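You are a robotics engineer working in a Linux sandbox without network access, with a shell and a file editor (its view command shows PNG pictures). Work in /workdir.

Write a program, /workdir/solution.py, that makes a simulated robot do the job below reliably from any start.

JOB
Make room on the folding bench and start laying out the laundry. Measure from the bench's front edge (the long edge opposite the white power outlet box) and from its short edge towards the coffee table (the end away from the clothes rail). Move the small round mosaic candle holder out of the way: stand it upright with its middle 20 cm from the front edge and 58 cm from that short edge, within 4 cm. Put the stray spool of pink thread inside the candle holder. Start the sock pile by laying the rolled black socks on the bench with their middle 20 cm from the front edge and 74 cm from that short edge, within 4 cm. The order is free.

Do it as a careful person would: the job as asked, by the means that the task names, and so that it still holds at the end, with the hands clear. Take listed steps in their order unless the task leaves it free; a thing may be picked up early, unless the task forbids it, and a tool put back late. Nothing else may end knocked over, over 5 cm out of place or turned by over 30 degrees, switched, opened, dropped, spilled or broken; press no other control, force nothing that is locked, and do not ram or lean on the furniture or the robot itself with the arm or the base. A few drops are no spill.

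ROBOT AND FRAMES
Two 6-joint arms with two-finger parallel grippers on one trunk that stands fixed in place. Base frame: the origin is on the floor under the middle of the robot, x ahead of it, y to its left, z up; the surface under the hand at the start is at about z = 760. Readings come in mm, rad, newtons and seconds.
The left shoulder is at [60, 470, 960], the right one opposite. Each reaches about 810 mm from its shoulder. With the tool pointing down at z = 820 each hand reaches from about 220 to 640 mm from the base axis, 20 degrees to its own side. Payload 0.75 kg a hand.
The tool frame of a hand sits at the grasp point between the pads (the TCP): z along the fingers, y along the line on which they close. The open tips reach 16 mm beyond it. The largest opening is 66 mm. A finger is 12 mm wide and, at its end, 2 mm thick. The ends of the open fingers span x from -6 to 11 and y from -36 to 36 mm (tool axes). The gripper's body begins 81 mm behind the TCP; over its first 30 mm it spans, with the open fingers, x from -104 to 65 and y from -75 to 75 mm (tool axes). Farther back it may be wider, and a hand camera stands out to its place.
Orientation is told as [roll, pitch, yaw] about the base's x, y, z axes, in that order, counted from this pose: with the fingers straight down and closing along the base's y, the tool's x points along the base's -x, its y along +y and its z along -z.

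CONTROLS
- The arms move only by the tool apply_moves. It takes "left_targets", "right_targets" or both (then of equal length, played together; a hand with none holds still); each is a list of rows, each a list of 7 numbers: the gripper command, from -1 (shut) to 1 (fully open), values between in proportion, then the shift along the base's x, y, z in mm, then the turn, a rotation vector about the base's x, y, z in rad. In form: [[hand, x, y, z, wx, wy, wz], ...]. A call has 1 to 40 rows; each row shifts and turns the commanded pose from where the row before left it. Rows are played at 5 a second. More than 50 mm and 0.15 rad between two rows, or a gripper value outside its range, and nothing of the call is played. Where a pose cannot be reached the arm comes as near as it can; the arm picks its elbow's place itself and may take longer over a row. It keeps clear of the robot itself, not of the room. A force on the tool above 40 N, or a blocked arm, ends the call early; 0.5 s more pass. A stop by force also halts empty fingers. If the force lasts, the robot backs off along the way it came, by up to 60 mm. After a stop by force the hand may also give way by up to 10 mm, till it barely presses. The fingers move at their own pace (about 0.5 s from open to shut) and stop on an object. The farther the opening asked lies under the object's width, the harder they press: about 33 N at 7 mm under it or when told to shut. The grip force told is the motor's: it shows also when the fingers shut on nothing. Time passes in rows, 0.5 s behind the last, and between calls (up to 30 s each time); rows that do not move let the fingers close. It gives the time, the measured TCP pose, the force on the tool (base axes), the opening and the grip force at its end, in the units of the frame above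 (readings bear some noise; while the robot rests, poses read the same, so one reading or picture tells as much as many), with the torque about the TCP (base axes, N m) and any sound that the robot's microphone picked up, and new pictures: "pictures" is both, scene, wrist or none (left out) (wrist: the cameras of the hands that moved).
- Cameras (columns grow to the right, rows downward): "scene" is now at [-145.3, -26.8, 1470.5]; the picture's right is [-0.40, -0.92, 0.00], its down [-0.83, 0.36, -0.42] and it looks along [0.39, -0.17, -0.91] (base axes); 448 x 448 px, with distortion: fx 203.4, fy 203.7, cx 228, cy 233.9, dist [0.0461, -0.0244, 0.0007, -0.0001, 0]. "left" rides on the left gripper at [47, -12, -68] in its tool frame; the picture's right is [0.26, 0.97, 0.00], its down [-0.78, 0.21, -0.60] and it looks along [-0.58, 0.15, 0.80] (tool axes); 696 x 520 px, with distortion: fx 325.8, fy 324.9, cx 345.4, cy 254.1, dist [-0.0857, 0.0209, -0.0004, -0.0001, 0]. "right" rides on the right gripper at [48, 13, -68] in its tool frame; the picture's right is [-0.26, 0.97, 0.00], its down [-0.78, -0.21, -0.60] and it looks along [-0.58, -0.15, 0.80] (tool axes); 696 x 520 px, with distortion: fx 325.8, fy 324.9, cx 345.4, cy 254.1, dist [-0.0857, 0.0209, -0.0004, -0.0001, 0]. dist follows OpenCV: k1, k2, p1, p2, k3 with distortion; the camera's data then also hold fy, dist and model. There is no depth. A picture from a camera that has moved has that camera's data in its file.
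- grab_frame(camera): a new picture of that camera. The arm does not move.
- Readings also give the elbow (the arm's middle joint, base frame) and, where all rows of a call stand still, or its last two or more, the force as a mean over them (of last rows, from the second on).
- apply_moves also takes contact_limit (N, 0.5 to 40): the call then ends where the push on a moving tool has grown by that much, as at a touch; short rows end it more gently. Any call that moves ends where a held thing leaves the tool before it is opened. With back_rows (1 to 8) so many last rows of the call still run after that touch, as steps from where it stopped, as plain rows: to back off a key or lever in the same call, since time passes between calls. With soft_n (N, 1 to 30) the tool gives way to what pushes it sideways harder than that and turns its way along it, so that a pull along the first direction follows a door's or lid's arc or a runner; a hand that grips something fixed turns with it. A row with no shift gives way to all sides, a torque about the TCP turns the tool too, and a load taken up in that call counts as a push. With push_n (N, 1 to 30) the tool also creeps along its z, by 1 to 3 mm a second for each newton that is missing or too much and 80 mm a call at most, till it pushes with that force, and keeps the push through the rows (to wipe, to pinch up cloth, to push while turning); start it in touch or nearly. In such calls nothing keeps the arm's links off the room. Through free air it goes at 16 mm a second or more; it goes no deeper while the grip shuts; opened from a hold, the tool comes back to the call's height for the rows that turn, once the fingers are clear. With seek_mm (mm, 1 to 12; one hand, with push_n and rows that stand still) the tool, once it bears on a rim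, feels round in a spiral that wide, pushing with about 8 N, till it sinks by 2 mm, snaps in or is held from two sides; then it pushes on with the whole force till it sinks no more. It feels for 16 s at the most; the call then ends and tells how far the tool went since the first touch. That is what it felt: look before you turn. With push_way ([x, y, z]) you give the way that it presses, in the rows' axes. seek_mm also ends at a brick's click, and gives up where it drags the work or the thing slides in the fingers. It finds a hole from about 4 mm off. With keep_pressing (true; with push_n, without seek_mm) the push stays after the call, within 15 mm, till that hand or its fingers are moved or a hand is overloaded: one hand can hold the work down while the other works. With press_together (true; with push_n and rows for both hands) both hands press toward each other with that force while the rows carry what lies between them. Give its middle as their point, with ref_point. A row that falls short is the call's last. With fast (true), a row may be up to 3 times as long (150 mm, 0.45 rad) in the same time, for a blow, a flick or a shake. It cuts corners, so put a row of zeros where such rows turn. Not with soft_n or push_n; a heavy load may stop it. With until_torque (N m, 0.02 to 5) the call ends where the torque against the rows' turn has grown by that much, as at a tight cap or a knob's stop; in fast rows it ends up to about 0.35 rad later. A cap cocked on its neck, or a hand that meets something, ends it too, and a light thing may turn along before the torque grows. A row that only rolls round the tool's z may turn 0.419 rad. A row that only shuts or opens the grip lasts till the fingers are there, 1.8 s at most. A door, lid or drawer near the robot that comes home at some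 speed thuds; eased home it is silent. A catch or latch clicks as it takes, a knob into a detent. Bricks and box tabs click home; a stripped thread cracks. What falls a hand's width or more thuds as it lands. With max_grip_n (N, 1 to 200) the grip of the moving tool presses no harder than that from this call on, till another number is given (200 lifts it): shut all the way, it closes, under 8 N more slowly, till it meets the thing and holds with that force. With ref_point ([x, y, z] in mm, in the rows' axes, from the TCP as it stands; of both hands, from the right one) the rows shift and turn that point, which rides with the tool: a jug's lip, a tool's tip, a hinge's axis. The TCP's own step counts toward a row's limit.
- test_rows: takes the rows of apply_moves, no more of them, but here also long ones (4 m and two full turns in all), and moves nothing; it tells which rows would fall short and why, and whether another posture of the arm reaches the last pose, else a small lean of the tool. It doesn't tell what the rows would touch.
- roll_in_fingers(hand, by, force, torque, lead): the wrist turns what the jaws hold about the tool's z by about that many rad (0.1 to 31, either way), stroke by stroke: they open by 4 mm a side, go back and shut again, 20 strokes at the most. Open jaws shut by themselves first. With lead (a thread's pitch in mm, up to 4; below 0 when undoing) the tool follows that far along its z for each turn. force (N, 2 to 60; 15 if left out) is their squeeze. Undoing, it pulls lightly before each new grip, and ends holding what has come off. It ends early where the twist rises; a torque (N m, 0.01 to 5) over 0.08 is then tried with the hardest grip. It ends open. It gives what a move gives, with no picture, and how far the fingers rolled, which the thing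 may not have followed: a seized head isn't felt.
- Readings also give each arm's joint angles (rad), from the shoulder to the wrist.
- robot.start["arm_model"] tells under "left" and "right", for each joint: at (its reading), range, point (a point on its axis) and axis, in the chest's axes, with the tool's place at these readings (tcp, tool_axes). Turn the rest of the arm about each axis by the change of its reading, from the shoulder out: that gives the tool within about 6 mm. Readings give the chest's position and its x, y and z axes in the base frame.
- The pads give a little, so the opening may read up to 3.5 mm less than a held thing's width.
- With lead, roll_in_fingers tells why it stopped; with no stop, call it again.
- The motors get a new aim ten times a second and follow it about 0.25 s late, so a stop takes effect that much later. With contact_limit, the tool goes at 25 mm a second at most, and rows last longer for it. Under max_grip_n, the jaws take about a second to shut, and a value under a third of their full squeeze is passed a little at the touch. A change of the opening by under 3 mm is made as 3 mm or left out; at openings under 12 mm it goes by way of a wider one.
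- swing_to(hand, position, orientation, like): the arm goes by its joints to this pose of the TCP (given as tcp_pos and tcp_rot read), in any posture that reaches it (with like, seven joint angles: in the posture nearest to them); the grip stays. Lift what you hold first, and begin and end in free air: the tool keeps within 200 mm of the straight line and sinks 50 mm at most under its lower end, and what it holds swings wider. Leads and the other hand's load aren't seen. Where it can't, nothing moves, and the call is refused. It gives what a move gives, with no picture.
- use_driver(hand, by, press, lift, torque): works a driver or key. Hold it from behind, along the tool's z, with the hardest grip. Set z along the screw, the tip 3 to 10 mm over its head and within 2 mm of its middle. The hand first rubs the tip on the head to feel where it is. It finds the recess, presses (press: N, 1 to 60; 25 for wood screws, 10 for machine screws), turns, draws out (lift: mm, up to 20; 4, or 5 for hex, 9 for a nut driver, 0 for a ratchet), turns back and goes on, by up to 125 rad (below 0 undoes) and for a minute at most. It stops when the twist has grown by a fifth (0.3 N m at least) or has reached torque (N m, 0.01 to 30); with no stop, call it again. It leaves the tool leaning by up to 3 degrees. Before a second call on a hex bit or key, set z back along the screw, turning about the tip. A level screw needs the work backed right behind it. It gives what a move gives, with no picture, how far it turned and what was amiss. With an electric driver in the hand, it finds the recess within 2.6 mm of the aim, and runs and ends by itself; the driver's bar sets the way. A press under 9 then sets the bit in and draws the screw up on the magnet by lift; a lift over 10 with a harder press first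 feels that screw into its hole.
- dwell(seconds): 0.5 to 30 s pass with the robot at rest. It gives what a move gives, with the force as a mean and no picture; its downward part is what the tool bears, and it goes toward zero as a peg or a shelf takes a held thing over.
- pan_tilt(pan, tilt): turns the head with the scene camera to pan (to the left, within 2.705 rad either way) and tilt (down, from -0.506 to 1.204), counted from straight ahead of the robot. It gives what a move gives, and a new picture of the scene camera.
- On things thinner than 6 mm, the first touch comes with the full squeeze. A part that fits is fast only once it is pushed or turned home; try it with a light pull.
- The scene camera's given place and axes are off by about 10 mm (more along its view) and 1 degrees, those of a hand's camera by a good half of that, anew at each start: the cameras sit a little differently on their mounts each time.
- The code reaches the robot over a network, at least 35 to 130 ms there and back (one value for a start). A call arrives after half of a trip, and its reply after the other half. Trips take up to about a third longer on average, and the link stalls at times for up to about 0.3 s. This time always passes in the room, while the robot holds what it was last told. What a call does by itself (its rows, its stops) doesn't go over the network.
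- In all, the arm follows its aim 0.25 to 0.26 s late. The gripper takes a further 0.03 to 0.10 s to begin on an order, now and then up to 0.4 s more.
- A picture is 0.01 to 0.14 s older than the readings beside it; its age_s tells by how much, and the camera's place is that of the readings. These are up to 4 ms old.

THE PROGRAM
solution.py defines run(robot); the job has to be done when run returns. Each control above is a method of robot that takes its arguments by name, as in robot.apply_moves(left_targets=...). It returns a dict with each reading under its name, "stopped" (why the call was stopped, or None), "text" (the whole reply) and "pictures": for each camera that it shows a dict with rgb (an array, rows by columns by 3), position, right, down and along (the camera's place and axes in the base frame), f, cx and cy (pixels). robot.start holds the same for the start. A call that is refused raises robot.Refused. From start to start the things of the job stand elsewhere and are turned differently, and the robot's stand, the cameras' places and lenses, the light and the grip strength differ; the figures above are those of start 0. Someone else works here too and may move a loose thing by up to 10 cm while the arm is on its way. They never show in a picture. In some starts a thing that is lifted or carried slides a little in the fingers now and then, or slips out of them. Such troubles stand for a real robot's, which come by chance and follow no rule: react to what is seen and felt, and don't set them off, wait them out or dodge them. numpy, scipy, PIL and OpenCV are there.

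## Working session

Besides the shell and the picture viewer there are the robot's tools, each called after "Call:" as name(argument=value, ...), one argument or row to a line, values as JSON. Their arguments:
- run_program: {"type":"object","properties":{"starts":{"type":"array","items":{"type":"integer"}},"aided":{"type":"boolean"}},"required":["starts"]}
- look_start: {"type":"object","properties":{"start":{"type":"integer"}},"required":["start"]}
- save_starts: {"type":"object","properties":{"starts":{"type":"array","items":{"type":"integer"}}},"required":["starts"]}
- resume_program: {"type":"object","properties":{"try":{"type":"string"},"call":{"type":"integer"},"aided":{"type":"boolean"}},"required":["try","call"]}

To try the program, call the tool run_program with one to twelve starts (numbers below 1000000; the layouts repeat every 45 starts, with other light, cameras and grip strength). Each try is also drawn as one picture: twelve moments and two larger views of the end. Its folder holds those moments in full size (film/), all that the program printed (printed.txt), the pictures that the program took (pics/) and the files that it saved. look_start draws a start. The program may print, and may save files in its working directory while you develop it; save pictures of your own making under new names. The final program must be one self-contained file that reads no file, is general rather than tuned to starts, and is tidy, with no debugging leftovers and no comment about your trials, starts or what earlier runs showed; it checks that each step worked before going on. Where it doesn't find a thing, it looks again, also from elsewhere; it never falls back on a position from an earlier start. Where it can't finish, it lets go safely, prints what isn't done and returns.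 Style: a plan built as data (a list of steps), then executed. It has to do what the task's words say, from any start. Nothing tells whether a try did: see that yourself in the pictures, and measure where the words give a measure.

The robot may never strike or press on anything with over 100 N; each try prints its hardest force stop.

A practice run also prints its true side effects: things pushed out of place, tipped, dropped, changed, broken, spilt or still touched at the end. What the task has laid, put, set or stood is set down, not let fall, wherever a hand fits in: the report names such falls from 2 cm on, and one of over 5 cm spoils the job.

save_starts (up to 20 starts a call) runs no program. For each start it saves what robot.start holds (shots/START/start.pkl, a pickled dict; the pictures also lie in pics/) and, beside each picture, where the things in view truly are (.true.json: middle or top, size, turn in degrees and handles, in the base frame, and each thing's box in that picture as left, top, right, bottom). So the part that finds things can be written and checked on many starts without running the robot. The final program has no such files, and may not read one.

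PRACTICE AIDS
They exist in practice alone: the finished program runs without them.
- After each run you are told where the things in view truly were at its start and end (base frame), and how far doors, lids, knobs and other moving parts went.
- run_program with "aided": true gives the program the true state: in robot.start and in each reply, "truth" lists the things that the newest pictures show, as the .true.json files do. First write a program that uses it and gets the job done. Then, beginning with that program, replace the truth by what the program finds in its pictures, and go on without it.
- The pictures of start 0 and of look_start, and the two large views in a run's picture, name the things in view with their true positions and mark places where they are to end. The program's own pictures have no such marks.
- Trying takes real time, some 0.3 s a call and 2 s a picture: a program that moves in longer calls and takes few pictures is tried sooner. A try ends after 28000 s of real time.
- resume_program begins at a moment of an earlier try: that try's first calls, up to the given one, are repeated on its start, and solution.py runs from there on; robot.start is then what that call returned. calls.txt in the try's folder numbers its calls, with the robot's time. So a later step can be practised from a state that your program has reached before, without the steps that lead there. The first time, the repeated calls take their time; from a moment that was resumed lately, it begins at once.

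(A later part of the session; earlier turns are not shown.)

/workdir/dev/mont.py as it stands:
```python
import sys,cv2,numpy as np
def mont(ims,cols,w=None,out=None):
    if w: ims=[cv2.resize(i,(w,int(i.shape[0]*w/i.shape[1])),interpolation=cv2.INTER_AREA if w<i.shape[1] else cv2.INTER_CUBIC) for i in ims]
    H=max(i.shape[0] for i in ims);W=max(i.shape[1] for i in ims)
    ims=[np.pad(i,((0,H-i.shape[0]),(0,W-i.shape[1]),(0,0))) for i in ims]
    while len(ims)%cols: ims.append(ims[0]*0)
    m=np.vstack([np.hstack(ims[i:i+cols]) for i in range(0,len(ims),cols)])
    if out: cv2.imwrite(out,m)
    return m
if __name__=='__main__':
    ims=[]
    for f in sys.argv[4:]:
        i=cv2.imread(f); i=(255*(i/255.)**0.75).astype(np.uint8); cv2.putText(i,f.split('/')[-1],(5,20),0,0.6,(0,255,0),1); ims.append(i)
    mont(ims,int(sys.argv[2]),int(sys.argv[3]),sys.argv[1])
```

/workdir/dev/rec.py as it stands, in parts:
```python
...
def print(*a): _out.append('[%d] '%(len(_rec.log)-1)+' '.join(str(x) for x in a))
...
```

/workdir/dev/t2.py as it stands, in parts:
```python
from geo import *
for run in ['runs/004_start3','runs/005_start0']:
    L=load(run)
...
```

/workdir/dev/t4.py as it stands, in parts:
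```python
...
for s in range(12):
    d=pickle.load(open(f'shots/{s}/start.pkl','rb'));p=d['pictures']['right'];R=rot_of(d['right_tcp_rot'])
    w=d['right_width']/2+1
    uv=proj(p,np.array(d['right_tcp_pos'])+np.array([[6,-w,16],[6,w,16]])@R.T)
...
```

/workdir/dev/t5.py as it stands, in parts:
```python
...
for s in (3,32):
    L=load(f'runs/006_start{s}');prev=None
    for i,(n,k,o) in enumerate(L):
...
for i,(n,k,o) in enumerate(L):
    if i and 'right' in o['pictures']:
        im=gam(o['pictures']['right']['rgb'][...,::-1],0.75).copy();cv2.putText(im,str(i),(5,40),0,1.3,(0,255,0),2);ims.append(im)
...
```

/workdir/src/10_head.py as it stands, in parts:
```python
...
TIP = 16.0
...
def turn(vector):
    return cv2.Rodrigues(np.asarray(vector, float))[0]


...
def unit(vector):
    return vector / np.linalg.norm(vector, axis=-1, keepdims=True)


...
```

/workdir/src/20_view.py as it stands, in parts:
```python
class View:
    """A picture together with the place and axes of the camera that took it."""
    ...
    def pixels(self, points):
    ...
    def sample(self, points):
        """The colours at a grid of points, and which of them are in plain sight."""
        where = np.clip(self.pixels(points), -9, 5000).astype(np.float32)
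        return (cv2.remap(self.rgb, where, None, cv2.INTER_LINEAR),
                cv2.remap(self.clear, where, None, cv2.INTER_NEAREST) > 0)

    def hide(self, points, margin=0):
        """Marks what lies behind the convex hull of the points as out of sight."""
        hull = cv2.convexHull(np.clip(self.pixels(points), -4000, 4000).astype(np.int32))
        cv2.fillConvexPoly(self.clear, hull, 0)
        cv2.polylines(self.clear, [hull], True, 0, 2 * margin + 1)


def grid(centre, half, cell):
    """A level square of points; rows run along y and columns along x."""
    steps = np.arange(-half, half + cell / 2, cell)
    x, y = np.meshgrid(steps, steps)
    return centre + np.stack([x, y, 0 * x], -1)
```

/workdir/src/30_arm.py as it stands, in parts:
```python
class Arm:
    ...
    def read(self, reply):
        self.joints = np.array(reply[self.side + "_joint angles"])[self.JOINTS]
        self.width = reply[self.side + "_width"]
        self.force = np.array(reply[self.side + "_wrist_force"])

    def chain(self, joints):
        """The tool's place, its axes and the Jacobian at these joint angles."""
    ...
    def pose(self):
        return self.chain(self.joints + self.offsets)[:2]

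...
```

View /workdir/view/a.png

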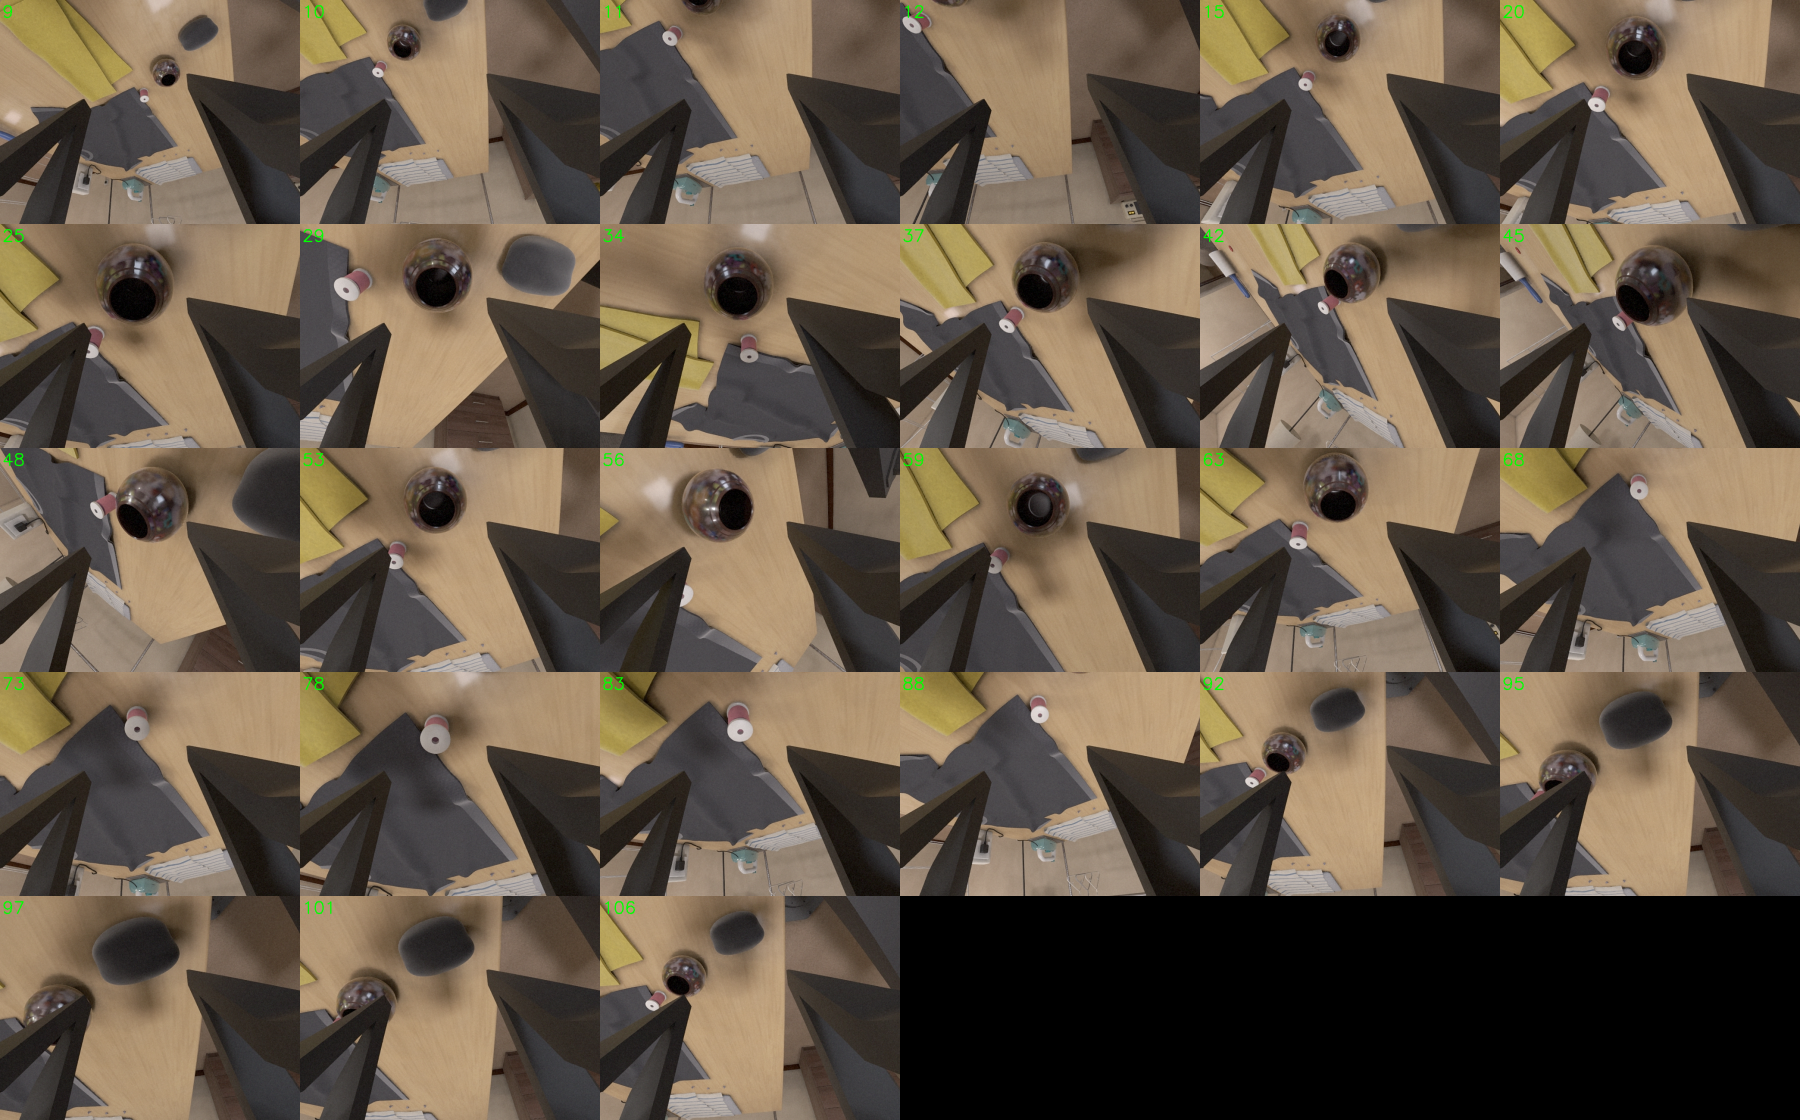

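```bash
cd /workdir && cat > dev/lib.py <<'E'
import glob,sys,pickle
sys.path.insert(0,'/workdir/dev')
from mont import mont
for _f in sorted(glob.glob('/workdir/src/*.py')): exec(compile(open(_f).read(),_f,'exec'))
np.set_printoptions(precision=2,suppress=True,linewidth=200)
def gam(i,g=0.6): return np.ascontiguousarray((255*(np.clip(i,0,255)/255.)**g).astype(np.uint8)[...,::-1])
def load(run): return pickle.load(open(run+'/log.pkl','rb'))
class Fake:
    def __init__(s,st): s.start=st
def truth(o): return {t['name'].split()[-1]:t for t in o.get('truth',[])}
E
cat > dev/t6.py <<'E'
from lib import *
D=[]
def add(st,o):
    a=Arm(Fake(st),'right');p,R=a.pose();v=View(st['pictures']['right'])
    D.append((View(o['pictures']['right'],R.T@(v.position-p),R.T@v.axes),o['right_width']))
for s in range(35):
    d=pickle.load(open(f'shots/{s}/start.pkl','rb'));add(d,d)
def outline(par,w):
    x1,x0,t,a,b,c=par;out=[]
    for s in(-1,1):
        A=np.array([x1,s*(w/2+t),16]);B=np.array([x1,s*w/2,16]);C=np.array([x0,s*w/2,16])
        for P,Q,n in((A+28*np.array([a,s*b,-1]),A,12),(B,C,8),(C,C+40*np.array([-c,0,-1]),12)):
            u=(np.arange(n)[:,None]+.5)/n;out.append((P+(Q-P)*u,np.tile(unit(Q-P)*-s,(n,1))))
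    return np.vstack([o[0] for o in out]),np.vstack([o[1] for o in out])
def edges(v,par,w,sh):
    P,T=outline(par,w);u=v.pixels(P-sh[...,None,:]);t=unit(v.pixels(P+T-sh[...,None,:])-u);return u,np.stack([t[...,1],-t[...,0]],-1)
par=np.array([6,-6,1.5,0.45,0.28,0.12])
G=np.stack(np.meshgrid(*[np.arange(-14,14.1,1.)]*3),-1).reshape(-1,3)
S=[];IM=[]
def samp(im,u): return ndimage.map_coordinates(im,[u[...,1],u[...,0]],order=1,mode='nearest')
for v,w in D:
    im=np.log(ndimage.gaussian_filter(v.rgb.mean(2),1)+8);IM.append(im)
    u,n=edges(v,par,66,G);sc=np.clip(samp(im,u+5*n)-samp(im,u-5*n),-0.6,0.6).mean(1);S.append(G[sc.argmax()])
S=np.array(S)
for rng in (14,8,4,4):
    E=[]
    for (v,w),sh,im in zip(D,S,IM):
        u,n=edges(v,par,66,sh);r=np.arange(-rng,rng,.25);X=u[:,None]+n[:,None]*r[:,None]
        g=ndimage.gaussian_filter1d(np.exp(samp(im,X)),3,axis=1,order=1);E.append((X[range(len(u)),g.argmax(1)],n))
    def res(x):
        p=np.r_[x[0],-x[0],x[1:5]]
        return np.concatenate([((edges(v,p,66,sh)[0]-e)*n).sum(1) for (v,w),sh,(e,n) in zip(D,x[5:].reshape(-1,3),E)])
    r=least_squares(res,np.r_[par[0],par[2:],S.ravel()],loss='cauchy',max_nfev=15);par=np.r_[r.x[0],-r.x[0],r.x[1:5]];S=r.x[5:].reshape(-1,3)
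    print(par.round(3).tolist(),np.median(abs(r.fun)),S.mean(0),S.std(0),abs(S).max(0))
print(np.median(abs(r.fun).reshape(35,-1),1))
print(np.mean([v.position for v,w in D],0))
ims=[]
for (v,w),sh in list(zip(D,S))[:6]:
    im=gam(v.rgb)
    for u in edges(v,par,66,sh)[0]:cv2.circle(im,tuple(u.round().astype(int)),1,(0,255,0),-1)
    ims.append(im[100:400,60:660])
mont(ims,2,None,'view/a.png')
E
python3 dev/t6.py
```

```text
[5.09, -5.09, 0.226, 0.223, 0.465, 0.196] 0.7682573856360835 [-3.85 -0.18 -0.79] [6.18 3.48 5.54] [16.27  9.19 12.14]
[5.174, -5.174, -0.307, 0.189, 0.476, 0.204] 0.5036682387950155 [-4.19  0.03 -1.47] [6.18 3.52 5.61] [16.57  9.75 12.09]
[5.128, -5.128, -0.009, 0.194, 0.466, 0.202] 0.4809941360517375 [-4.11  0.03 -1.53] [6.22 3.55 5.67] [16.54 10.22 12.08]
[5.127, -5.127, -0.023, 0.194, 0.465, 0.203] 0.49719197373717194 [-4.12  0.04 -1.53] [6.23 3.51 5.66] [16.54  9.93 12.06]
[0.62 0.52 0.45 0.58 0.49 0.49 0.29 0.74 0.27 0.52 0.65 0.5  0.5  0.6  0.27 0.45 0.98 0.95 0.77 0.68 0.28 0.49 0.37 0.55 0.48 0.68 0.28 0.72 0.48 0.5  0.25 0.3  0.43 0.24 1.11]
[ 47.55  12.55 -67.24]
```

View /workdir/view/a.png

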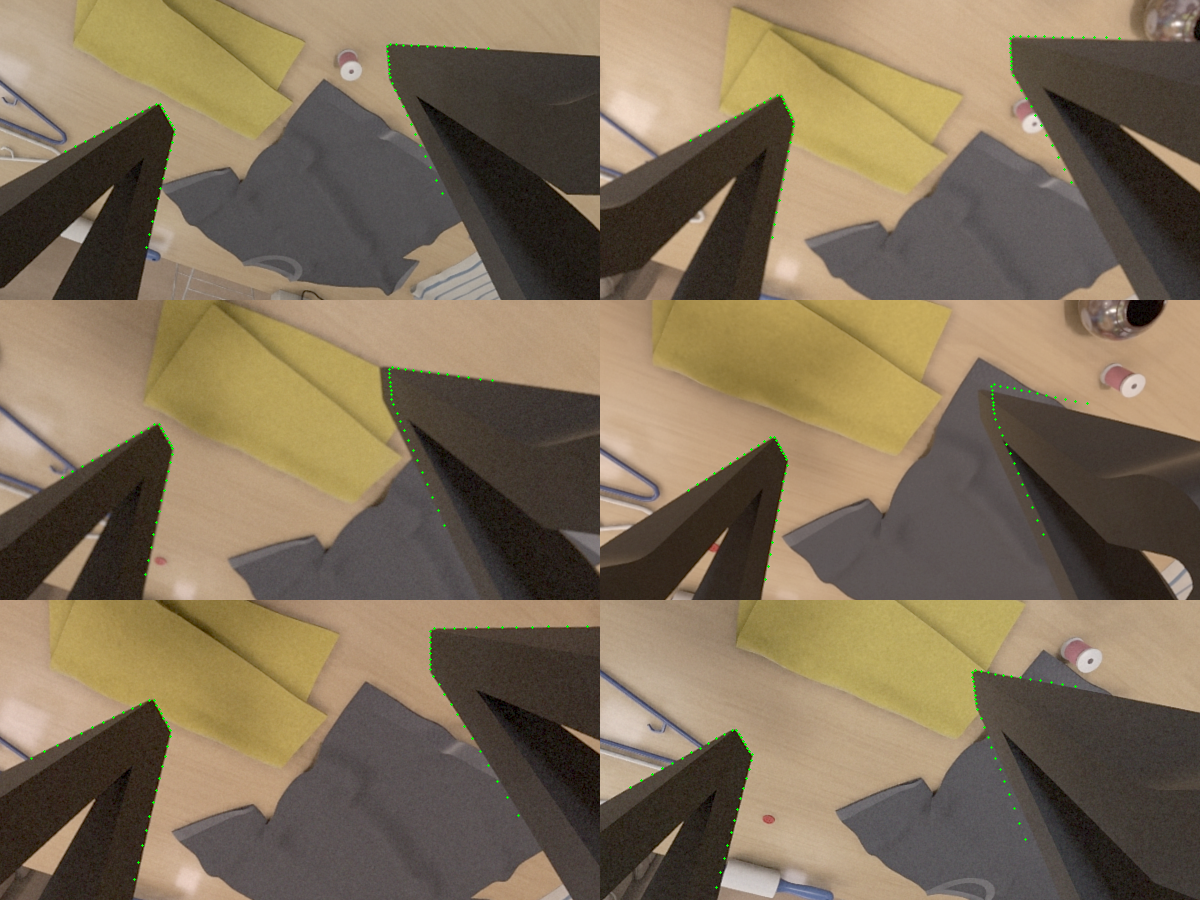

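```bash
cd /workdir && cat > dev/t6.py <<'E'
from lib import *
D=[]
def add(st,rgb,w,g):
    a=Arm(Fake(st),'right');p,R=a.pose();v=View(st['pictures']['right'])
    D.append((View(dict(st['pictures']['right'],rgb=rgb),np.array([47.5,12.5,-67.5]),R.T@v.axes),w,g))
L=load('runs/005_start0')
for n,k,o in L[1:]:
    if 'right' in o['pictures'] and o['right_width']>40: add(L[0][2],o['pictures']['right']['rgb'],o['right_width'],0);print(o['right_width'])
g=1
for s in (2,3,5,12,16,32):
    L=load(f'runs/006_start{s}');add(L[0][2],np.mean([o['pictures']['right']['rgb'] for n,k,o in L if 'right' in o['pictures']],0),66,g);g+=1
for s in (1,4,7,8,9,10,11,13,14,15,17,18,19,20,21,22,23,24):
    d=pickle.load(open(f'shots/{s}/start.pkl','rb'));add(d,d['pictures']['right']['rgb'],66,g);g+=1
def outline(par,w):
    out=[]
    for s,(x1,x0,t,a,b,c) in zip((-1,1),par):
        A=np.array([x1,s*(w/2+t),16]);B=np.array([x1,s*w/2,16]);C=np.array([x0,s*w/2,16])
        for P,Q,n in((A+28*np.array([a,s*b,-1]),A,12),(B,C,8),(C,C+40*np.array([-c,0,-1]),12)):
            u=(np.arange(n)[:,None]+.5)/n;out.append((P+(Q-P)*u,np.tile(unit(Q-P)*-s,(n,1))))
    return np.vstack([o[0] for o in out]),np.vstack([o[1] for o in out])
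def edges(v,par,w,sh,rv=np.zeros(3)):
    ax=v.axes;v.axes=turn(rv)@ax
    P,T=outline(par,w);u=v.pixels(P-sh[...,None,:]);t=unit(v.pixels(P+T-sh[...,None,:])-u);v.axes=ax;return u,np.stack([t[...,1],-t[...,0]],-1)
par=np.array([[5,-5,0.3,0.2,0.46,0.2],[5,-5,0.3,0.2,0.46,0.1]])
G=np.stack(np.meshgrid(*[np.arange(-16,16.1,1.)]*3),-1).reshape(-1,3)
S=np.zeros((g,6));IM=[]
def samp(im,u): return ndimage.map_coordinates(im,[u[...,1],u[...,0]],order=1,mode='nearest')
for v,w,k in D:
    im=np.log(ndimage.gaussian_filter(v.rgb.mean(2),1)+8);IM.append(im)
    u,n=edges(v,par,w,G);sc=np.clip(samp(im,u+5*n)-samp(im,u-5*n),-0.6,0.6).mean(1);S[k,:3]=G[sc.argmax()]
for rng in (14,10,6,4):
    E=[]
    for (v,w,k),im in zip(D,IM):
        u,n=edges(v,par,w,S[k,:3],S[k,3:]/57.3);r=np.arange(-rng,rng,.25);X=u[:,None]+n[:,None]*r[:,None]
        gg=ndimage.gaussian_filter1d(np.exp(samp(im,X)),3,axis=1,order=1);E.append((X[range(len(u)),gg.argmax(1)],n))
    def res(x):
        p=x[:12].reshape(2,6);S=x[12:].reshape(-1,6)
        return np.concatenate([((edges(v,p,w,S[k,:3],S[k,3:]/57.3)[0]-e)*n).sum(1) for (v,w,k),(e,n) in zip(D,E)]+[S[:,3:].ravel()*.5,S[:,:3].ravel()*.05])
    r=least_squares(res,np.r_[par.ravel(),S.ravel()],loss='soft_l1',max_nfev=10);par=r.x[:12].reshape(2,6);S=r.x[12:].reshape(-1,6)
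    print(par.round(3).tolist(),np.median(abs(r.fun)),S.mean(0),S.std(0))
print(np.median(abs(r.fun[:64*len(D)]).reshape(len(D),-1),1));print(S[:8])
E
time python3 dev/t6.py
```

```text
66.1
50.0
[[5.301, -4.822, 0.33, 0.189, 0.474, 0.22], [5.422, -5.093, 0.359, 0.18, 0.474, 0.121]] 0.5568324675973924 [-4.71  0.06 -0.63 -0.11 -0.03 -0.05] [6.18 4.17 6.31 0.23 0.25 0.19]
[[5.119, -5.097, 0.141, 0.212, 0.419, 0.212], [5.483, -5.253, -0.504, 0.221, 0.378, 0.126]] 0.2652474807540779 [-4.69  0.06 -0.72 -0.2  -0.13  0.03] [6.21 4.02 6.82 0.36 0.28 0.23]
[[4.874, -4.991, 1.482, 0.275, 0.203, 0.173], [4.498, -5.878, 1.002, 0.269, 0.235, 0.16]] 0.1626503567275085 [-4.42 -2.36 -1.51 -1.54 -0.24 -0.2 ] [5.24 2.9  7.69 0.8  1.15 0.41]
[[9.576, -0.277, 1.501, 0.267, 0.229, 0.168], [9.069, -1.391, 1.033, 0.26, 0.235, 0.176]] 0.15709643382187183 [ 0.   -2.82 -1.73 -1.84 -0.1  -0.17] [5.32 2.96 7.67 0.77 1.07 0.39]
[0.37 0.4  0.05 0.07 0.27 0.04 0.22 0.08 0.18 0.18 0.1  0.21 0.14 0.08 0.12 0.21 0.06 0.07 0.26 0.06 0.23 0.23 0.2  0.16 0.1  0.09]
[[-3.51 -1.51 -1.76 -2.15 -0.87 -0.03]
 [ 0.53 -0.41 -1.52 -2.95  0.14 -0.08]
 [ 7.34 -0.32 -7.87 -2.41  1.63 -0.93]
 [-0.88  2.72  5.29 -2.86 -0.76 -0.86]
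 [-3.34 -5.01  5.07 -0.69 -0.74 -0.07]
 [-3.05 -4.98  9.16 -1.26 -0.52  0.03]
 [ 6.36 -0.35 -7.04 -2.51  1.02 -0.58]
 [-3.78 -6.11 -2.52 -0.61 -0.7   0.06]]
real	0m34.734s
user	0m35.772s
sys	0m1.964s
```

```bash
cd /workdir && python3 - <<'E'
s=open('dev/t6.py').read()
s=s.replace("o['right_width']>40","o['right_width']>30")
s=s.replace("for s,(x1,x0,t,a,b,c) in zip((-1,1),par):","x1,x0,t,a,b,c,d,dw,asym=par;w=w+dw\n    for s in (-1,1):")
s=s.replace("np.array([-c,0,-1])","np.array([-c,s*d,-1])").replace("out.append((P+(Q-P)*u,","out.append((P+(Q-P)*u+[s*asym,0,0],")
s=s.replace("par=np.array([[5,-5,0.3,0.2,0.46,0.2],[5,-5,0.3,0.2,0.46,0.1]])","par=np.array([8,-2,1.2,.265,.25,.17,0.05,0,0])")
s=s.replace("x[:12].reshape(2,6)","x[:9]").replace("x[12:]","x[9:]").replace("(14,10,6,4)","(14,10,6,4,4)")
open('dev/t6.py','w').write(s)
E
python3 dev/t6.py
```

```text
66.1
50.0
32.9
[8.218, -1.722, 1.25, 0.235, 0.358, 0.26, 0.06, 0.459, -0.051] 0.8820356471325888 [-0.5   0.19 -2.75 -0.05 -0.02 -0.03] [6.43 4.3  7.02 0.07 0.07 0.05]
[8.464, -1.782, 1.138, 0.206, 0.421, 0.331, 0.083, 1.224, 0.081] 0.17396255393202273 [-0.51  0.29 -2.63 -0.18  0.04 -0.14] [6.53 4.34 7.17 0.22 0.18 0.22]
[9.293, -0.684, 1.618, 0.204, 0.435, 0.363, 0.102, 0.116, 0.2] 0.08554279254092095 [ 0.01  0.42 -1.01  0.07 -0.08 -0.23] [6.42 4.28 7.2  0.32 0.4  0.24]
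[9.295, -0.711, 1.577, 0.202, 0.44, 0.362, 0.101, 0.141, 0.187] 0.03584645157846094 [ 0.02  0.43 -1.04  0.07 -0.08 -0.22] [6.4  4.26 7.22 0.33 0.43 0.25]
[9.297, -0.674, 1.679, 0.203, 0.437, 0.363, 0.102, 0.129, 0.181] 0.024252408041872925 [ 0.02  0.44 -1.05  0.08 -0.07 -0.22] [6.39 4.25 7.22 0.32 0.43 0.25]
[0.02 0.01 0.02 0.03 0.02 0.02 0.01 0.01 0.01 0.04 0.04 0.02 0.04 0.02 0.01 0.03 0.02 0.02 0.03 0.04 0.02 0.2  0.03 0.04 0.01 0.02 0.02]
[[-4.02  2.56 -1.24  0.31 -0.55 -0.02]
 [ 0.45  3.79 -0.49 -0.51  0.11  0.09]
 [ 8.8   4.24 -5.97  0.02  0.62 -0.62]
 [-1.42  7.96  7.23  0.3  -0.69 -0.34]
 [-3.79 -2.85  5.15  0.75 -0.33 -0.34]
 [-3.28 -2.88  9.43  0.2  -0.26 -0.21]
 [ 7.63  4.16 -5.28 -0.08  0.12 -0.29]
 [-4.64 -4.2  -2.96  0.62 -0.03 -0.32]]
```

```bash
cd /workdir && cat > src/25_sight.py <<'E'
def finger_corners(side, width, back):
    """The corners of one finger's cross section, this far behind its tip, in tool axes."""
    near, far = 8.7 + 0.203 * back, -1.3 - 0.363 * back
    inner, outer = side * (width / 2 + 0.102 * back), side * (width / 2 + 1.7 + 0.437 * back)
    return np.array([[x, y, TIP - back] for x, y in ((near, outer), (near, inner), (far, inner), (far, outer))])


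def locate_camera(view, width):
    """Corrects a hand camera's pose, given in tool axes, by the outline of the open fingers."""
    points, ways = [], []
    for side in (-1, 1):
        tip, middle, root = (finger_corners(side, width, back) for back in (0, 28, 40))
        for start, end in ((middle[0], tip[0]), (tip[1], tip[2]), (tip[2], root[2])):
            points += list(np.linspace(start, end, 12)[1:-1])
            ways += [-side * unit(end - start)] * 10
    points, ways = np.array(points) - view.position, np.array(ways)
    grey = ndimage.gaussian_filter(view.rgb.mean(2), 1) + 8

    def outline(shift, twist=(0, 0, 0)):
        here, ahead = (view.pixels(view.position + (p - shift[..., None, :]) @ turn(twist))
                       for p in (points, points + ways))
        return here, unit(ahead - here)[..., ::-1] * [1, -1]

    def shade(pixels):
        return ndimage.map_coordinates(grey, [pixels[..., 1], pixels[..., 0]], order=1, mode="nearest")

    def misfit(error, edges, outward):
        gaps = ((outline(error[:3], error[3:] / 100)[0] - edges) * outward).sum(1)
        return np.r_[gaps / 0.3, error[3:]]

    shifts = np.stack(np.meshgrid(*[np.arange(-20, 20.1, 1.25)] * 3), -1).reshape(-1, 3)
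    here, outward = outline(shifts)
    contrast = np.clip(np.log(shade(here + 5 * outward) / shade(here - 5 * outward)), -0.6, 0.6)
    error = np.r_[shifts[contrast.mean(1).argmax()], 0, 0, 0]
    for span in (10, 4):
        here, outward = outline(error[:3], error[3:] / 100)
        across = here[:, None] + outward[:, None] * np.arange(-span, span, 0.2)[:, None]
        edges = across[range(len(here)), ndimage.gaussian_filter1d(shade(across), 4, order=1).argmax(1)]
        fit = least_squares(misfit, error, args=(edges, outward), loss="soft_l1")
        error = fit.x
    if np.mean(np.abs(fit.fun) < 2.5) < 0.75:
        return None
    return view.position + error[:3], turn(error[3:] / 100) @ view.axes


def darkness(rgb):
    return -np.log(np.minimum(rgb.max(-1), 70) + 14)


def paleness(rgb):
    return np.sqrt(rgb[..., 2] + 1) / 4


def ring_candidates(view, shade, centre, half, radius):
    """Places in a level plane where the shade falls off all round a disc of about this radius."""
    points = grid(centre, half + 1.3 * radius, 1.25)
    rgb, clear = view.sample(points)
    slope = np.array([ndimage.gaussian_filter(shade(rgb), 1.2, order=order) for order in ((1, 0), (0, 1))])
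    slope *= ndimage.binary_erosion(clear, iterations=2) / (np.hypot(*slope) + 0.03)
    offsets = np.mgrid[-24:25, -24:25] * 1.25
    distance = np.hypot(*offsets) + 1e-6
    score = 0
    for size in radius * np.array([0.8, 0.9, 1.0, 1.1, 1.2]):
        band = np.exp(-(distance - size) ** 2)
        kernels = -offsets / distance * band / band.sum()
        score = np.maximum(score, sum(cv2.filter2D(s, -1, k) for s, k in zip(slope, kernels)))
    peaks = (score == ndimage.maximum_filter(score, 7)) & (score > 0.28)
    return points[peaks][np.argsort(-score[peaks])[:6]]


def ring_points(centre, radii, count=72):
    angles = np.arange(count) * 2 * np.pi / count
    return centre + np.c_[np.cos(angles), np.sin(angles), 0 * angles][:, None] * np.asarray(radii)[:, None]


def fit_ring(view, shade, centre, radius):
    """Fits a level circle to an edge; gives its centre, its radius and the share of it that shows."""
    picks = np.random.default_rng(0).integers(0, 1000, (120, 3))
    share = 0.0
    for span in (0.36, 0.14):
        points = ring_points(centre, radius * np.linspace(1 - span, 1 + span, 81))
        rgb, clear = view.sample(points)
        pixel = np.linalg.norm(centre - view.position) / view.lens[0, 0]
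        slope = ndimage.gaussian_filter1d(shade(rgb), 32 * pixel / (span * radius), order=1, mode="nearest")
        edges = points[range(len(points)), slope.argmin(1), :2][clear.all(1)] - centre[:2]
        if len(edges) < 20:
            return centre, radius, 0.0
        terms, squares = np.c_[2 * edges, np.ones(len(edges))], (edges ** 2).sum(1)
        trials = (np.linalg.pinv(terms[picks % len(edges)]) @ squares[picks % len(edges), None])[..., 0]
        fits = np.abs(trials @ terms.T - squares) / (2 * radius) < 0.02 * radius + 0.5 * pixel
        good = fits[fits.sum(1).argmax()]
        x, y, rest = np.linalg.lstsq(terms[good], squares[good], rcond=None)[0]
        centre, radius, share = centre + [x, y, 0], np.sqrt(max(rest + x * x + y * y, 1)), good.sum() / len(points)
    return centre, radius, share


E
cat > dev/t7.py <<'E'
from lib import *
import time
OBS={};ims=[]
for s in (2,3,5,12,16,32):
    L=load(f'runs/006_start{s}');st=L[0][2];a=Arm(Fake(st),'right');p,R=a.pose();v=View(st['pictures']['right'])
    t=time.time();mt=locate_camera(View(st['pictures']['right'],R.T@(v.position-p),R.T@v.axes),66);print(s,mt[0],time.time()-t)
    obs=[];T={}
    for i,(n,k,o) in enumerate(L):
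        T.update(truth(o))
        if 'right' not in o['pictures']:continue
        a.read(o);p,R=a.pose();v=View(o['pictures']['right'],p+R@mt[0],R@mt[1])
        for side in(-1,1): v.hide(p+np.vstack([finger_corners(side,66,b) for b in(0,70)])@R.T,3)
        line=''
        for name,sh,rad,z in(('holder',darkness,19.3,828),('spool',paleness,14,803)):
            c=np.array(T[name]['centre']);c[2]=z
            best=None
            for cand in ring_candidates(v,sh,np.array([430,-130,z*1.]),300,rad):
                cc,r,share=fit_ring(v,sh,cand,rad)
                if share>0.5:
                    ok=np.linalg.norm(cc-c)<50 and .75<r/rad<1.25
                    line+=' %s%s %.2f %.2f'%(name[0],'' if ok else '?',r/rad,share)
                    if ok and(best is None or share>best[2]):best=(cc,r,share)
            if best and best[2]>.7:
                obs.append((i,name,c,a.joints.copy(),unit(best[0]-v.position)@v.axes,np.linalg.norm(best[0]-v.position)*rad/best[1],(ring_points(best[0],[best[1]],8)[:,0]-v.position)@v.axes))
                im=gam(v.sample(grid(best[0],35*best[1]/rad,best[1]/rad))[0],.7);ims.append(im)
        if s in(3,):print(i,line)
    OBS[s]=(st['arm_model'],st['chest position'],mt,obs)
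pickle.dump(OBS,open('dev/obs.pkl','wb'))
mont(ims,22,None,'view/a.png')
E
time python3 dev/t7.py
```

```text
2 [ 47.14  17.04 -67.56] 0.7295730113983154Traceback (most recent call last):
  File "/workdir/dev/t7.py", line 11, in <module>
    a.read(o);p,R=a.pose();v=View(o['pictures']['right'],p+R@mt[0],R@mt[1])
    ~~~~~~^^^
  File "/workdir/src/30_arm.py", line 21, in read
    self.joints = np.array(reply[self.side + "_joint angles"])[self.JOINTS]
                           ~~~~~^^^^^^^^^^^^^^^^^^^^^^^^^^^^^
KeyError: 'right_joint angles'

real	0m3.026s
user	0m2.695s
sys	0m0.460s
```

View /workdir/view/a.png

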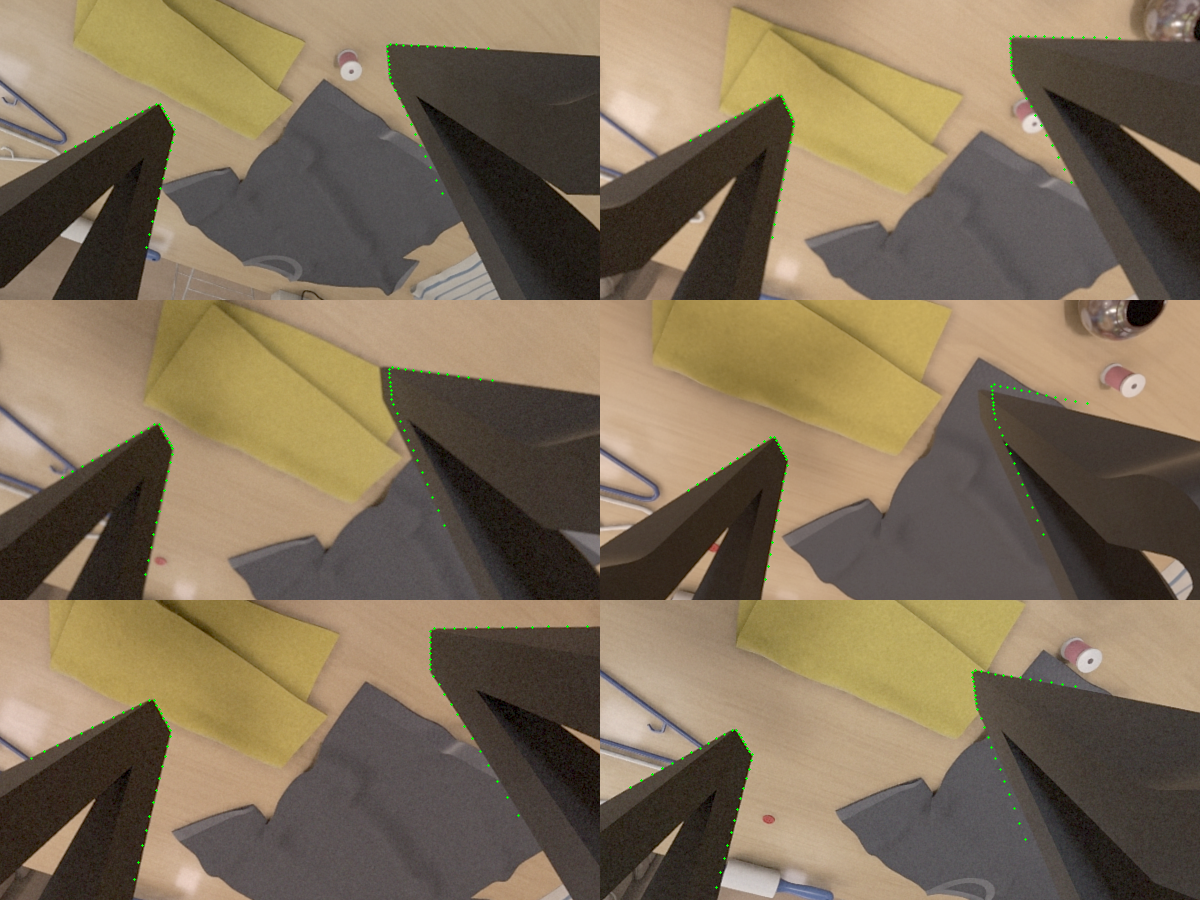

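```bash
cd /workdir && sed -i "s/^        T.update(truth(o))/        T.update(truth(o))\n        if 'right_width' in o:a.read(o)/; s/a.read(o);p,R=a.pose()/p,R=a.pose()/" dev/t7.py && time python3 dev/t7.py && cat > dev/t8.py <<'E'
from lib import *
OBS=pickle.load(open('dev/obs.pkl','rb'))
for mode in ('off','off+sag','off+sag+f'):
  print(mode)
  for s,(m,ch,mt,obs) in OBS.items():
    a=Arm(Fake(pickle.load(open(f'shots/{s}/start.pkl','rb'))),'right')
    lev=[]
    for o in obs:
        p,R,Jm=a.chain(o[3]);lev.append((Jm[:3]+np.cross(Jm[3:].T,-110*R[:,2]).T)[2])
    def res(x,raw=False):
        out=[]
        for (i,name,c,q,d,dist,ring),l in zip(obs,lev):
            dq=x[:6].copy()
            if 'sag' in mode: dq[1:5]-=x[6:10]*l[1:5]/100
            p,R,_=a.chain(q+np.radians(dq));cam=p+R@mt[0]
            rr=ring*[1,1,1+x[10]/100*('+f' in mode)]@(R@mt[1]).T;X=cam+rr*(c[2]-cam[2])/rr[:,2:];cc=X.mean(0);r=np.linalg.norm(X-cc,axis=1).mean()
            out.append([*(cc-c)[:2],(r/x[11 if name=='holder' else 12]-1)*dist*(1 if raw else 40/dist)])
        if raw:return np.array(out)
        return np.r_[np.ravel(out),x[:11]*.2]
    r=least_squares(res,np.r_[np.zeros(11),19.3,14],loss='soft_l1');e=res(r.x,True)
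    print(s,len(obs),r.x,np.sqrt((e**2).mean(0)),abs(e).max(0))
E
python3 dev/t8.py
```

```text
2 [ 47.14  17.04 -67.56] 0.7392220497131348Traceback (most recent call last):
  File "/workdir/dev/t7.py", line 6, in <module>
    t=time.time();mt=locate_camera(View(st['pictures']['right'],R.T@(v.position-p),R.T@v.axes),66);print(s,mt[0],time.time()-t)
                                                                                                           ~~^^^
TypeError: 'NoneType' object is not subscriptable

real	0m11.696s
user	0m11.126s
sys	0m0.898s
python3.13: can't open file '/workdir/dev/t8.py': [Errno 2] No such file or directory
```

```bash
cd /workdir && sed -i "s/mt=locate_camera(View(st\['pictures'\]\['right'\],/mt=locate_camera(View(dict(st['pictures']['right'],rgb=np.mean([o['pictures']['right']['rgb'] for n,k,o in L if 'right' in o['pictures']][:4],0)),/" dev/t7.py; cat > dev/t8.py <<'E'
from lib import *
OBS=pickle.load(open('dev/obs.pkl','rb'))
for mode in ('off','off+sag','off+sag+f'):
  print(mode)
  for s,(m,ch,mt,obs) in OBS.items():
    a=Arm(Fake(pickle.load(open(f'shots/{s}/start.pkl','rb'))),'right')
    lev=[]
    for o in obs:
        p,R,Jm=a.chain(o[3]);lev.append((Jm[:3]+np.cross(Jm[3:].T,-110*R[:,2]).T)[2])
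    def res(x,raw=False):
        out=[]
        for (i,name,c,q,d,dist,ring),l in zip(obs,lev):
            dq=x[:6].copy()
            if 'sag' in mode: dq[1:5]-=x[6:10]*l[1:5]/100
            p,R,_=a.chain(q+np.radians(dq));cam=p+R@mt[0]
            rr=ring*[1,1,1+x[10]/100*('+f' in mode)]@(R@mt[1]).T;X=cam+rr*(c[2]-cam[2])/rr[:,2:];cc=X.mean(0);r=np.linalg.norm(X-cc,axis=1).mean()
            out.append([*(cc-c)[:2],(r/x[11 if name=='holder' else 12]-1)*dist*(1 if raw else 40/dist)])
        if raw:return np.array(out)
        return np.r_[np.ravel(out),x[:11]*.2]
    r=least_squares(res,np.r_[np.zeros(11),19.3,14],loss='soft_l1');e=res(r.x,True)
    print(s,len(obs),r.x,np.sqrt((e**2).mean(0)),abs(e).max(0))
E
python3 dev/t7.py && python3 dev/t8.py
```

```text
2 [ 47.12  16.94 -67.72] 0.8173856735229492
3 [ 55.46  17.47 -73.13] 0.8552839756011963
0  h 0.87 0.88 h? 0.85 0.51 h? 0.75 0.61 h? 0.82 0.56 s 0.95 1.00 s? 0.73 0.83 s? 0.71 0.72 s? 1.30 0.61 s? 1.27 0.68 s? 0.91 0.82
9  h 0.92 0.92 h? 1.04 0.56 h? 0.75 0.79 h? 0.72 0.53 h 0.94 0.54 h? 0.90 0.68 s 1.04 1.00 s? 0.93 0.81 s? 0.80 0.93 s? 1.05 0.68 s? 0.83 0.83 s? 0.94 0.64
10  h 0.99 1.00 h? 0.74 0.53 h 0.83 0.60 h? 0.71 0.54 h? 0.81 0.64 s 1.08 1.00 s? 0.77 0.72 s? 0.91 0.67 s? 0.71 0.90 s? 0.78 0.86 s? 0.79 0.82
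11  h 1.00 0.81 h 1.00 0.82 h? 0.70 0.53 s 1.05 1.00 s? 1.04 0.68 s 0.96 0.76 s? 0.98 0.69 s? 0.79 0.82 s? 0.80 0.75
12  h 1.02 0.56 h? 0.69 0.54 h? 0.70 0.60 h? 0.68 0.54 s 1.08 1.00 s? 1.03 0.68 s? 0.80 0.69 s? 0.82 0.62
15  h 0.97 1.00 h? 0.84 0.53 h? 0.68 0.53 h? 0.93 0.51 s 1.04 1.00 s? 1.36 0.74 s 0.91 0.82 s? 1.24 0.61 s? 1.16 0.53 s? 0.80 0.64
19  h 0.96 1.00 h 0.88 0.51 h? 0.75 0.58 s 1.04 0.85 s? 1.07 0.57 s? 0.80 0.83 s? 0.75 0.54 s? 1.29 0.53 s? 0.75 0.56
24  h? 0.78 0.60 s 0.97 0.65 s? 0.81 0.68 s 0.80 0.62 s? 0.78 0.67
28  h 0.88 0.69 h? 0.66 0.64 h? 0.64 0.65 s? 0.72 0.56 s 1.06 0.60 s? 0.70 0.62 s? 0.82 0.53 s? 0.86 0.64
33  h 0.94 0.99 h 0.94 0.97 h? 0.74 0.54 s 1.04 0.99 s? 1.05 0.54 s? 0.74 0.62 s? 0.92 0.54 s? 0.89 0.57
37  h? 0.77 0.62 h? 0.65 0.72 h? 0.89 0.53 h? 0.62 0.76 s 1.08 0.78 s? 0.74 0.64 s? 0.83 0.85 s? 0.81 0.56 s? 1.14 0.56 s? 0.84 0.72
39  h 1.02 0.68 h? 0.65 0.71 h? 0.73 0.64 h? 0.68 0.56 s 1.15 0.76 s? 0.76 0.78 s 0.77 0.72 s 0.88 0.68 s? 0.70 0.65 s? 0.87 0.89
42  h 0.98 0.57 h? 0.65 0.64 h? 0.67 0.76 h? 1.04 0.56 h? 0.65 0.54 s 1.22 0.75 s 1.10 0.64 s? 0.70 0.75 s 0.79 0.71 s? 0.78 0.90 s? 0.73 0.67
45  h 0.91 0.62 h? 0.59 0.64 s 1.17 0.82 s? 0.90 0.58 s 0.79 0.68 s? 0.71 0.68 s 0.77 0.68 s? 0.75 0.54
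48  h 0.92 0.64 s 1.06 0.81 s? 0.71 0.56 s? 0.70 0.62 s? 0.78 0.54
50  h 0.80 0.65 h? 1.02 0.54 h? 1.03 0.53 h? 0.86 0.56 s 0.92 0.89 s? 0.86 0.54 s? 1.14 0.54 s? 0.78 0.60
52  s 1.07 0.83 s? 1.14 0.51 s 0.86 0.76 s? 0.79 0.74 s? 1.06 0.51
57  h 0.94 0.58 h? 0.79 0.56 s 1.04 0.82 s? 0.82 0.51 s? 0.99 0.53 s? 0.84 0.58 s? 0.79 0.82
59  h 0.90 0.53 h? 0.99 0.54 h? 0.85 0.56 h? 0.80 0.54 h? 0.93 0.56 s 1.01 1.00 s 0.84 0.76 s? 0.78 0.78 s? 0.81 0.54 s? 0.80 0.65
61  h? 0.88 0.54 s 1.01 0.99 s 0.83 0.78 s? 0.72 0.71 s? 0.76 0.61
65  s 1.00 0.99 s 0.78 0.74 s? 0.73 0.60 s? 0.77 0.51 s? 0.73 0.56
68  s 0.99 0.82 s? 0.75 0.69 s? 0.71 0.53 s? 0.73 0.61 s? 0.74 0.64
72  h 0.87 0.56 h 0.87 0.58 s 1.01 0.99 s 0.86 0.79 s? 0.81 0.75 s? 0.79 0.54 s? 0.74 0.53 s? 0.81 0.65
75  h 1.00 0.76 h? 0.95 0.68 h? 0.85 0.57 s? 0.82 0.72 s? 0.76 0.69 s? 0.76 0.67 s? 0.93 0.64 s? 1.20 0.57 s? 0.85 0.83
78  h 0.98 0.85 h? 0.76 0.65 h? 1.12 0.51 h 0.85 0.51 s? 0.86 0.67 s? 0.79 0.64 s? 0.73 0.85 s? 0.77 0.76 s? 0.86 0.94 s? 0.72 0.83
81  h 0.98 0.65 h? 1.17 0.51 h? 0.68 0.56 h 0.85 0.60 s? 0.75 0.53 s? 0.79 0.65 s? 0.78 0.69 s? 1.23 0.53 s? 0.86 0.94 s? 0.72 0.67
86  h 0.99 0.75 h? 0.72 0.64 h? 0.85 0.53 s? 0.84 0.68 s? 0.77 0.67 s? 0.91 0.96 s? 0.71 0.75 s? 0.69 0.85
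89  h 1.01 0.69 h? 1.15 0.61 h? 1.13 0.51 h? 0.82 0.61 s? 1.05 0.68 s? 0.79 0.69 s? 0.82 0.62 s? 0.95 0.64 s? 0.87 0.72 s? 0.84 0.65
5 [ 45.3   20.85 -59.96] 0.7232990264892578
12 [ 42.94  10.23 -62.09] 0.6923365592956543
16 [ 43.45  10.06 -57.91] 0.6997771263122559
32 [ 54.35  17.29 -72.37] 0.687579870223999
off
2 34 [-0.87 -0.36  0.16  0.31  1.4  -2.32 -0.    0.    0.   -0.    0.   18.71 14.6 ] [ 5.56  3.88 12.62] [31.82 20.15 62.25]
3 31 [-1.75 -0.39  0.18  4.57  0.46  2.04 -0.    0.    0.    0.    0.   18.44 14.26] [1.24 0.7  5.57] [ 4.36  1.62 14.17]
5 39 [-0.54 -0.89  1.37  2.07 -1.97  2.21 -0.   -0.    0.   -0.   -0.   18.73 14.17] [ 8.71  1.84 11.37] [39.1   7.15 56.41]
12 37 [-0.1   0.43 -1.    1.87  0.28 -0.71  0.   -0.   -0.   -0.    0.   18.35 14.18] [10.15  6.2  32.62] [ 48.34  26.17 111.23]
16 35 [ 0.78  0.08  0.13 -1.43 -0.92  1.76 -0.    0.    0.    0.   -0.   18.49 14.27] [1.11 0.98 4.86] [ 4.36  3.08 15.61]
32 34 [ 0.74  0.44 -0.34 -0.41 -1.83  1.45 -0.   -0.    0.   -0.    0.   18.31 13.96] [0.93 1.68 5.64] [ 2.8   3.39 23.98]
off+sag
2 34 [-0.94  0.58  0.35  0.42  1.33 -2.2  -0.2  -0.09 -0.43  0.27 -0.   18.67 14.55] [ 5.59  3.81 12.72] [32.28 20.39 61.98]
3 31 [-1.74 -0.02  0.74  4.54  0.74  1.94 -0.02 -0.32 -0.43  0.09  0.   18.4  14.22] [0.79 0.69 6.21] [ 2.    1.61 17.89]
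5 39 [-0.4  -1.93  1.33  1.89 -1.78  2.25  0.21  0.01  0.64 -0.1  -0.   18.83 14.23] [ 8.27  1.64 11.02] [37.37  6.56 54.82]
12 37 [-0.05 -0.49  0.33  1.79  0.39 -0.63  0.21 -0.49 -0.15  0.42 -0.   18.3  14.12] [10.05  6.21 32.04] [ 49.33  26.41 110.72]
16 35 [ 0.81 -0.68  2.33 -1.43 -1.03  1.82  0.08 -0.63  0.15  0.23  0.   18.62 14.36] [0.96 0.63 4.61] [ 4.    2.11 14.76]
32 34 [ 0.71 -0.74  1.58 -0.39 -2.11  1.27  0.17 -0.46  0.05  0.26 -0.   18.36 14.  ] [0.74 1.37 5.26] [ 2.28  3.23 22.34]
off+sag+f
2 34 [-0.93  0.46  0.46  0.42  1.5  -2.19 -0.17 -0.15 -0.34  0.45  0.34 18.66 14.54] [ 5.58  3.81 12.68] [32.27 20.42 61.71]
3 31 [-1.74 -0.15  0.82  4.54  0.75  1.94 -0.   -0.34 -0.34  0.19  0.17 18.4  14.22] [0.78 0.7  6.25] [ 1.99  1.79 18.05]
5 39 [-0.4  -1.45  0.96  1.85 -2.04  2.3   0.14  0.15  0.38 -0.68 -0.96 18.81 14.26] [ 8.24  1.54 10.94] [37.24  5.86 54.41]
12 37 [-0.05 -0.3   0.13  1.78  0.32 -0.66  0.19 -0.43 -0.22  0.21 -0.35 18.28 14.11] [10.04  6.24 31.89] [ 49.39  26.52 109.99]
16 35 [ 0.77 -0.05  2.11 -1.44 -1.28  1.85  0.01 -0.59 -0.16 -0.11 -1.25 18.6  14.37] [0.9  0.46 4.49] [ 3.79  1.06 13.19]
32 34 [ 0.7  -1.46  1.95 -0.32 -2.    1.22  0.25 -0.52  0.35  0.74  0.84 18.36 14.02] [0.73 1.33 5.46] [ 2.1   3.05 23.36]
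```

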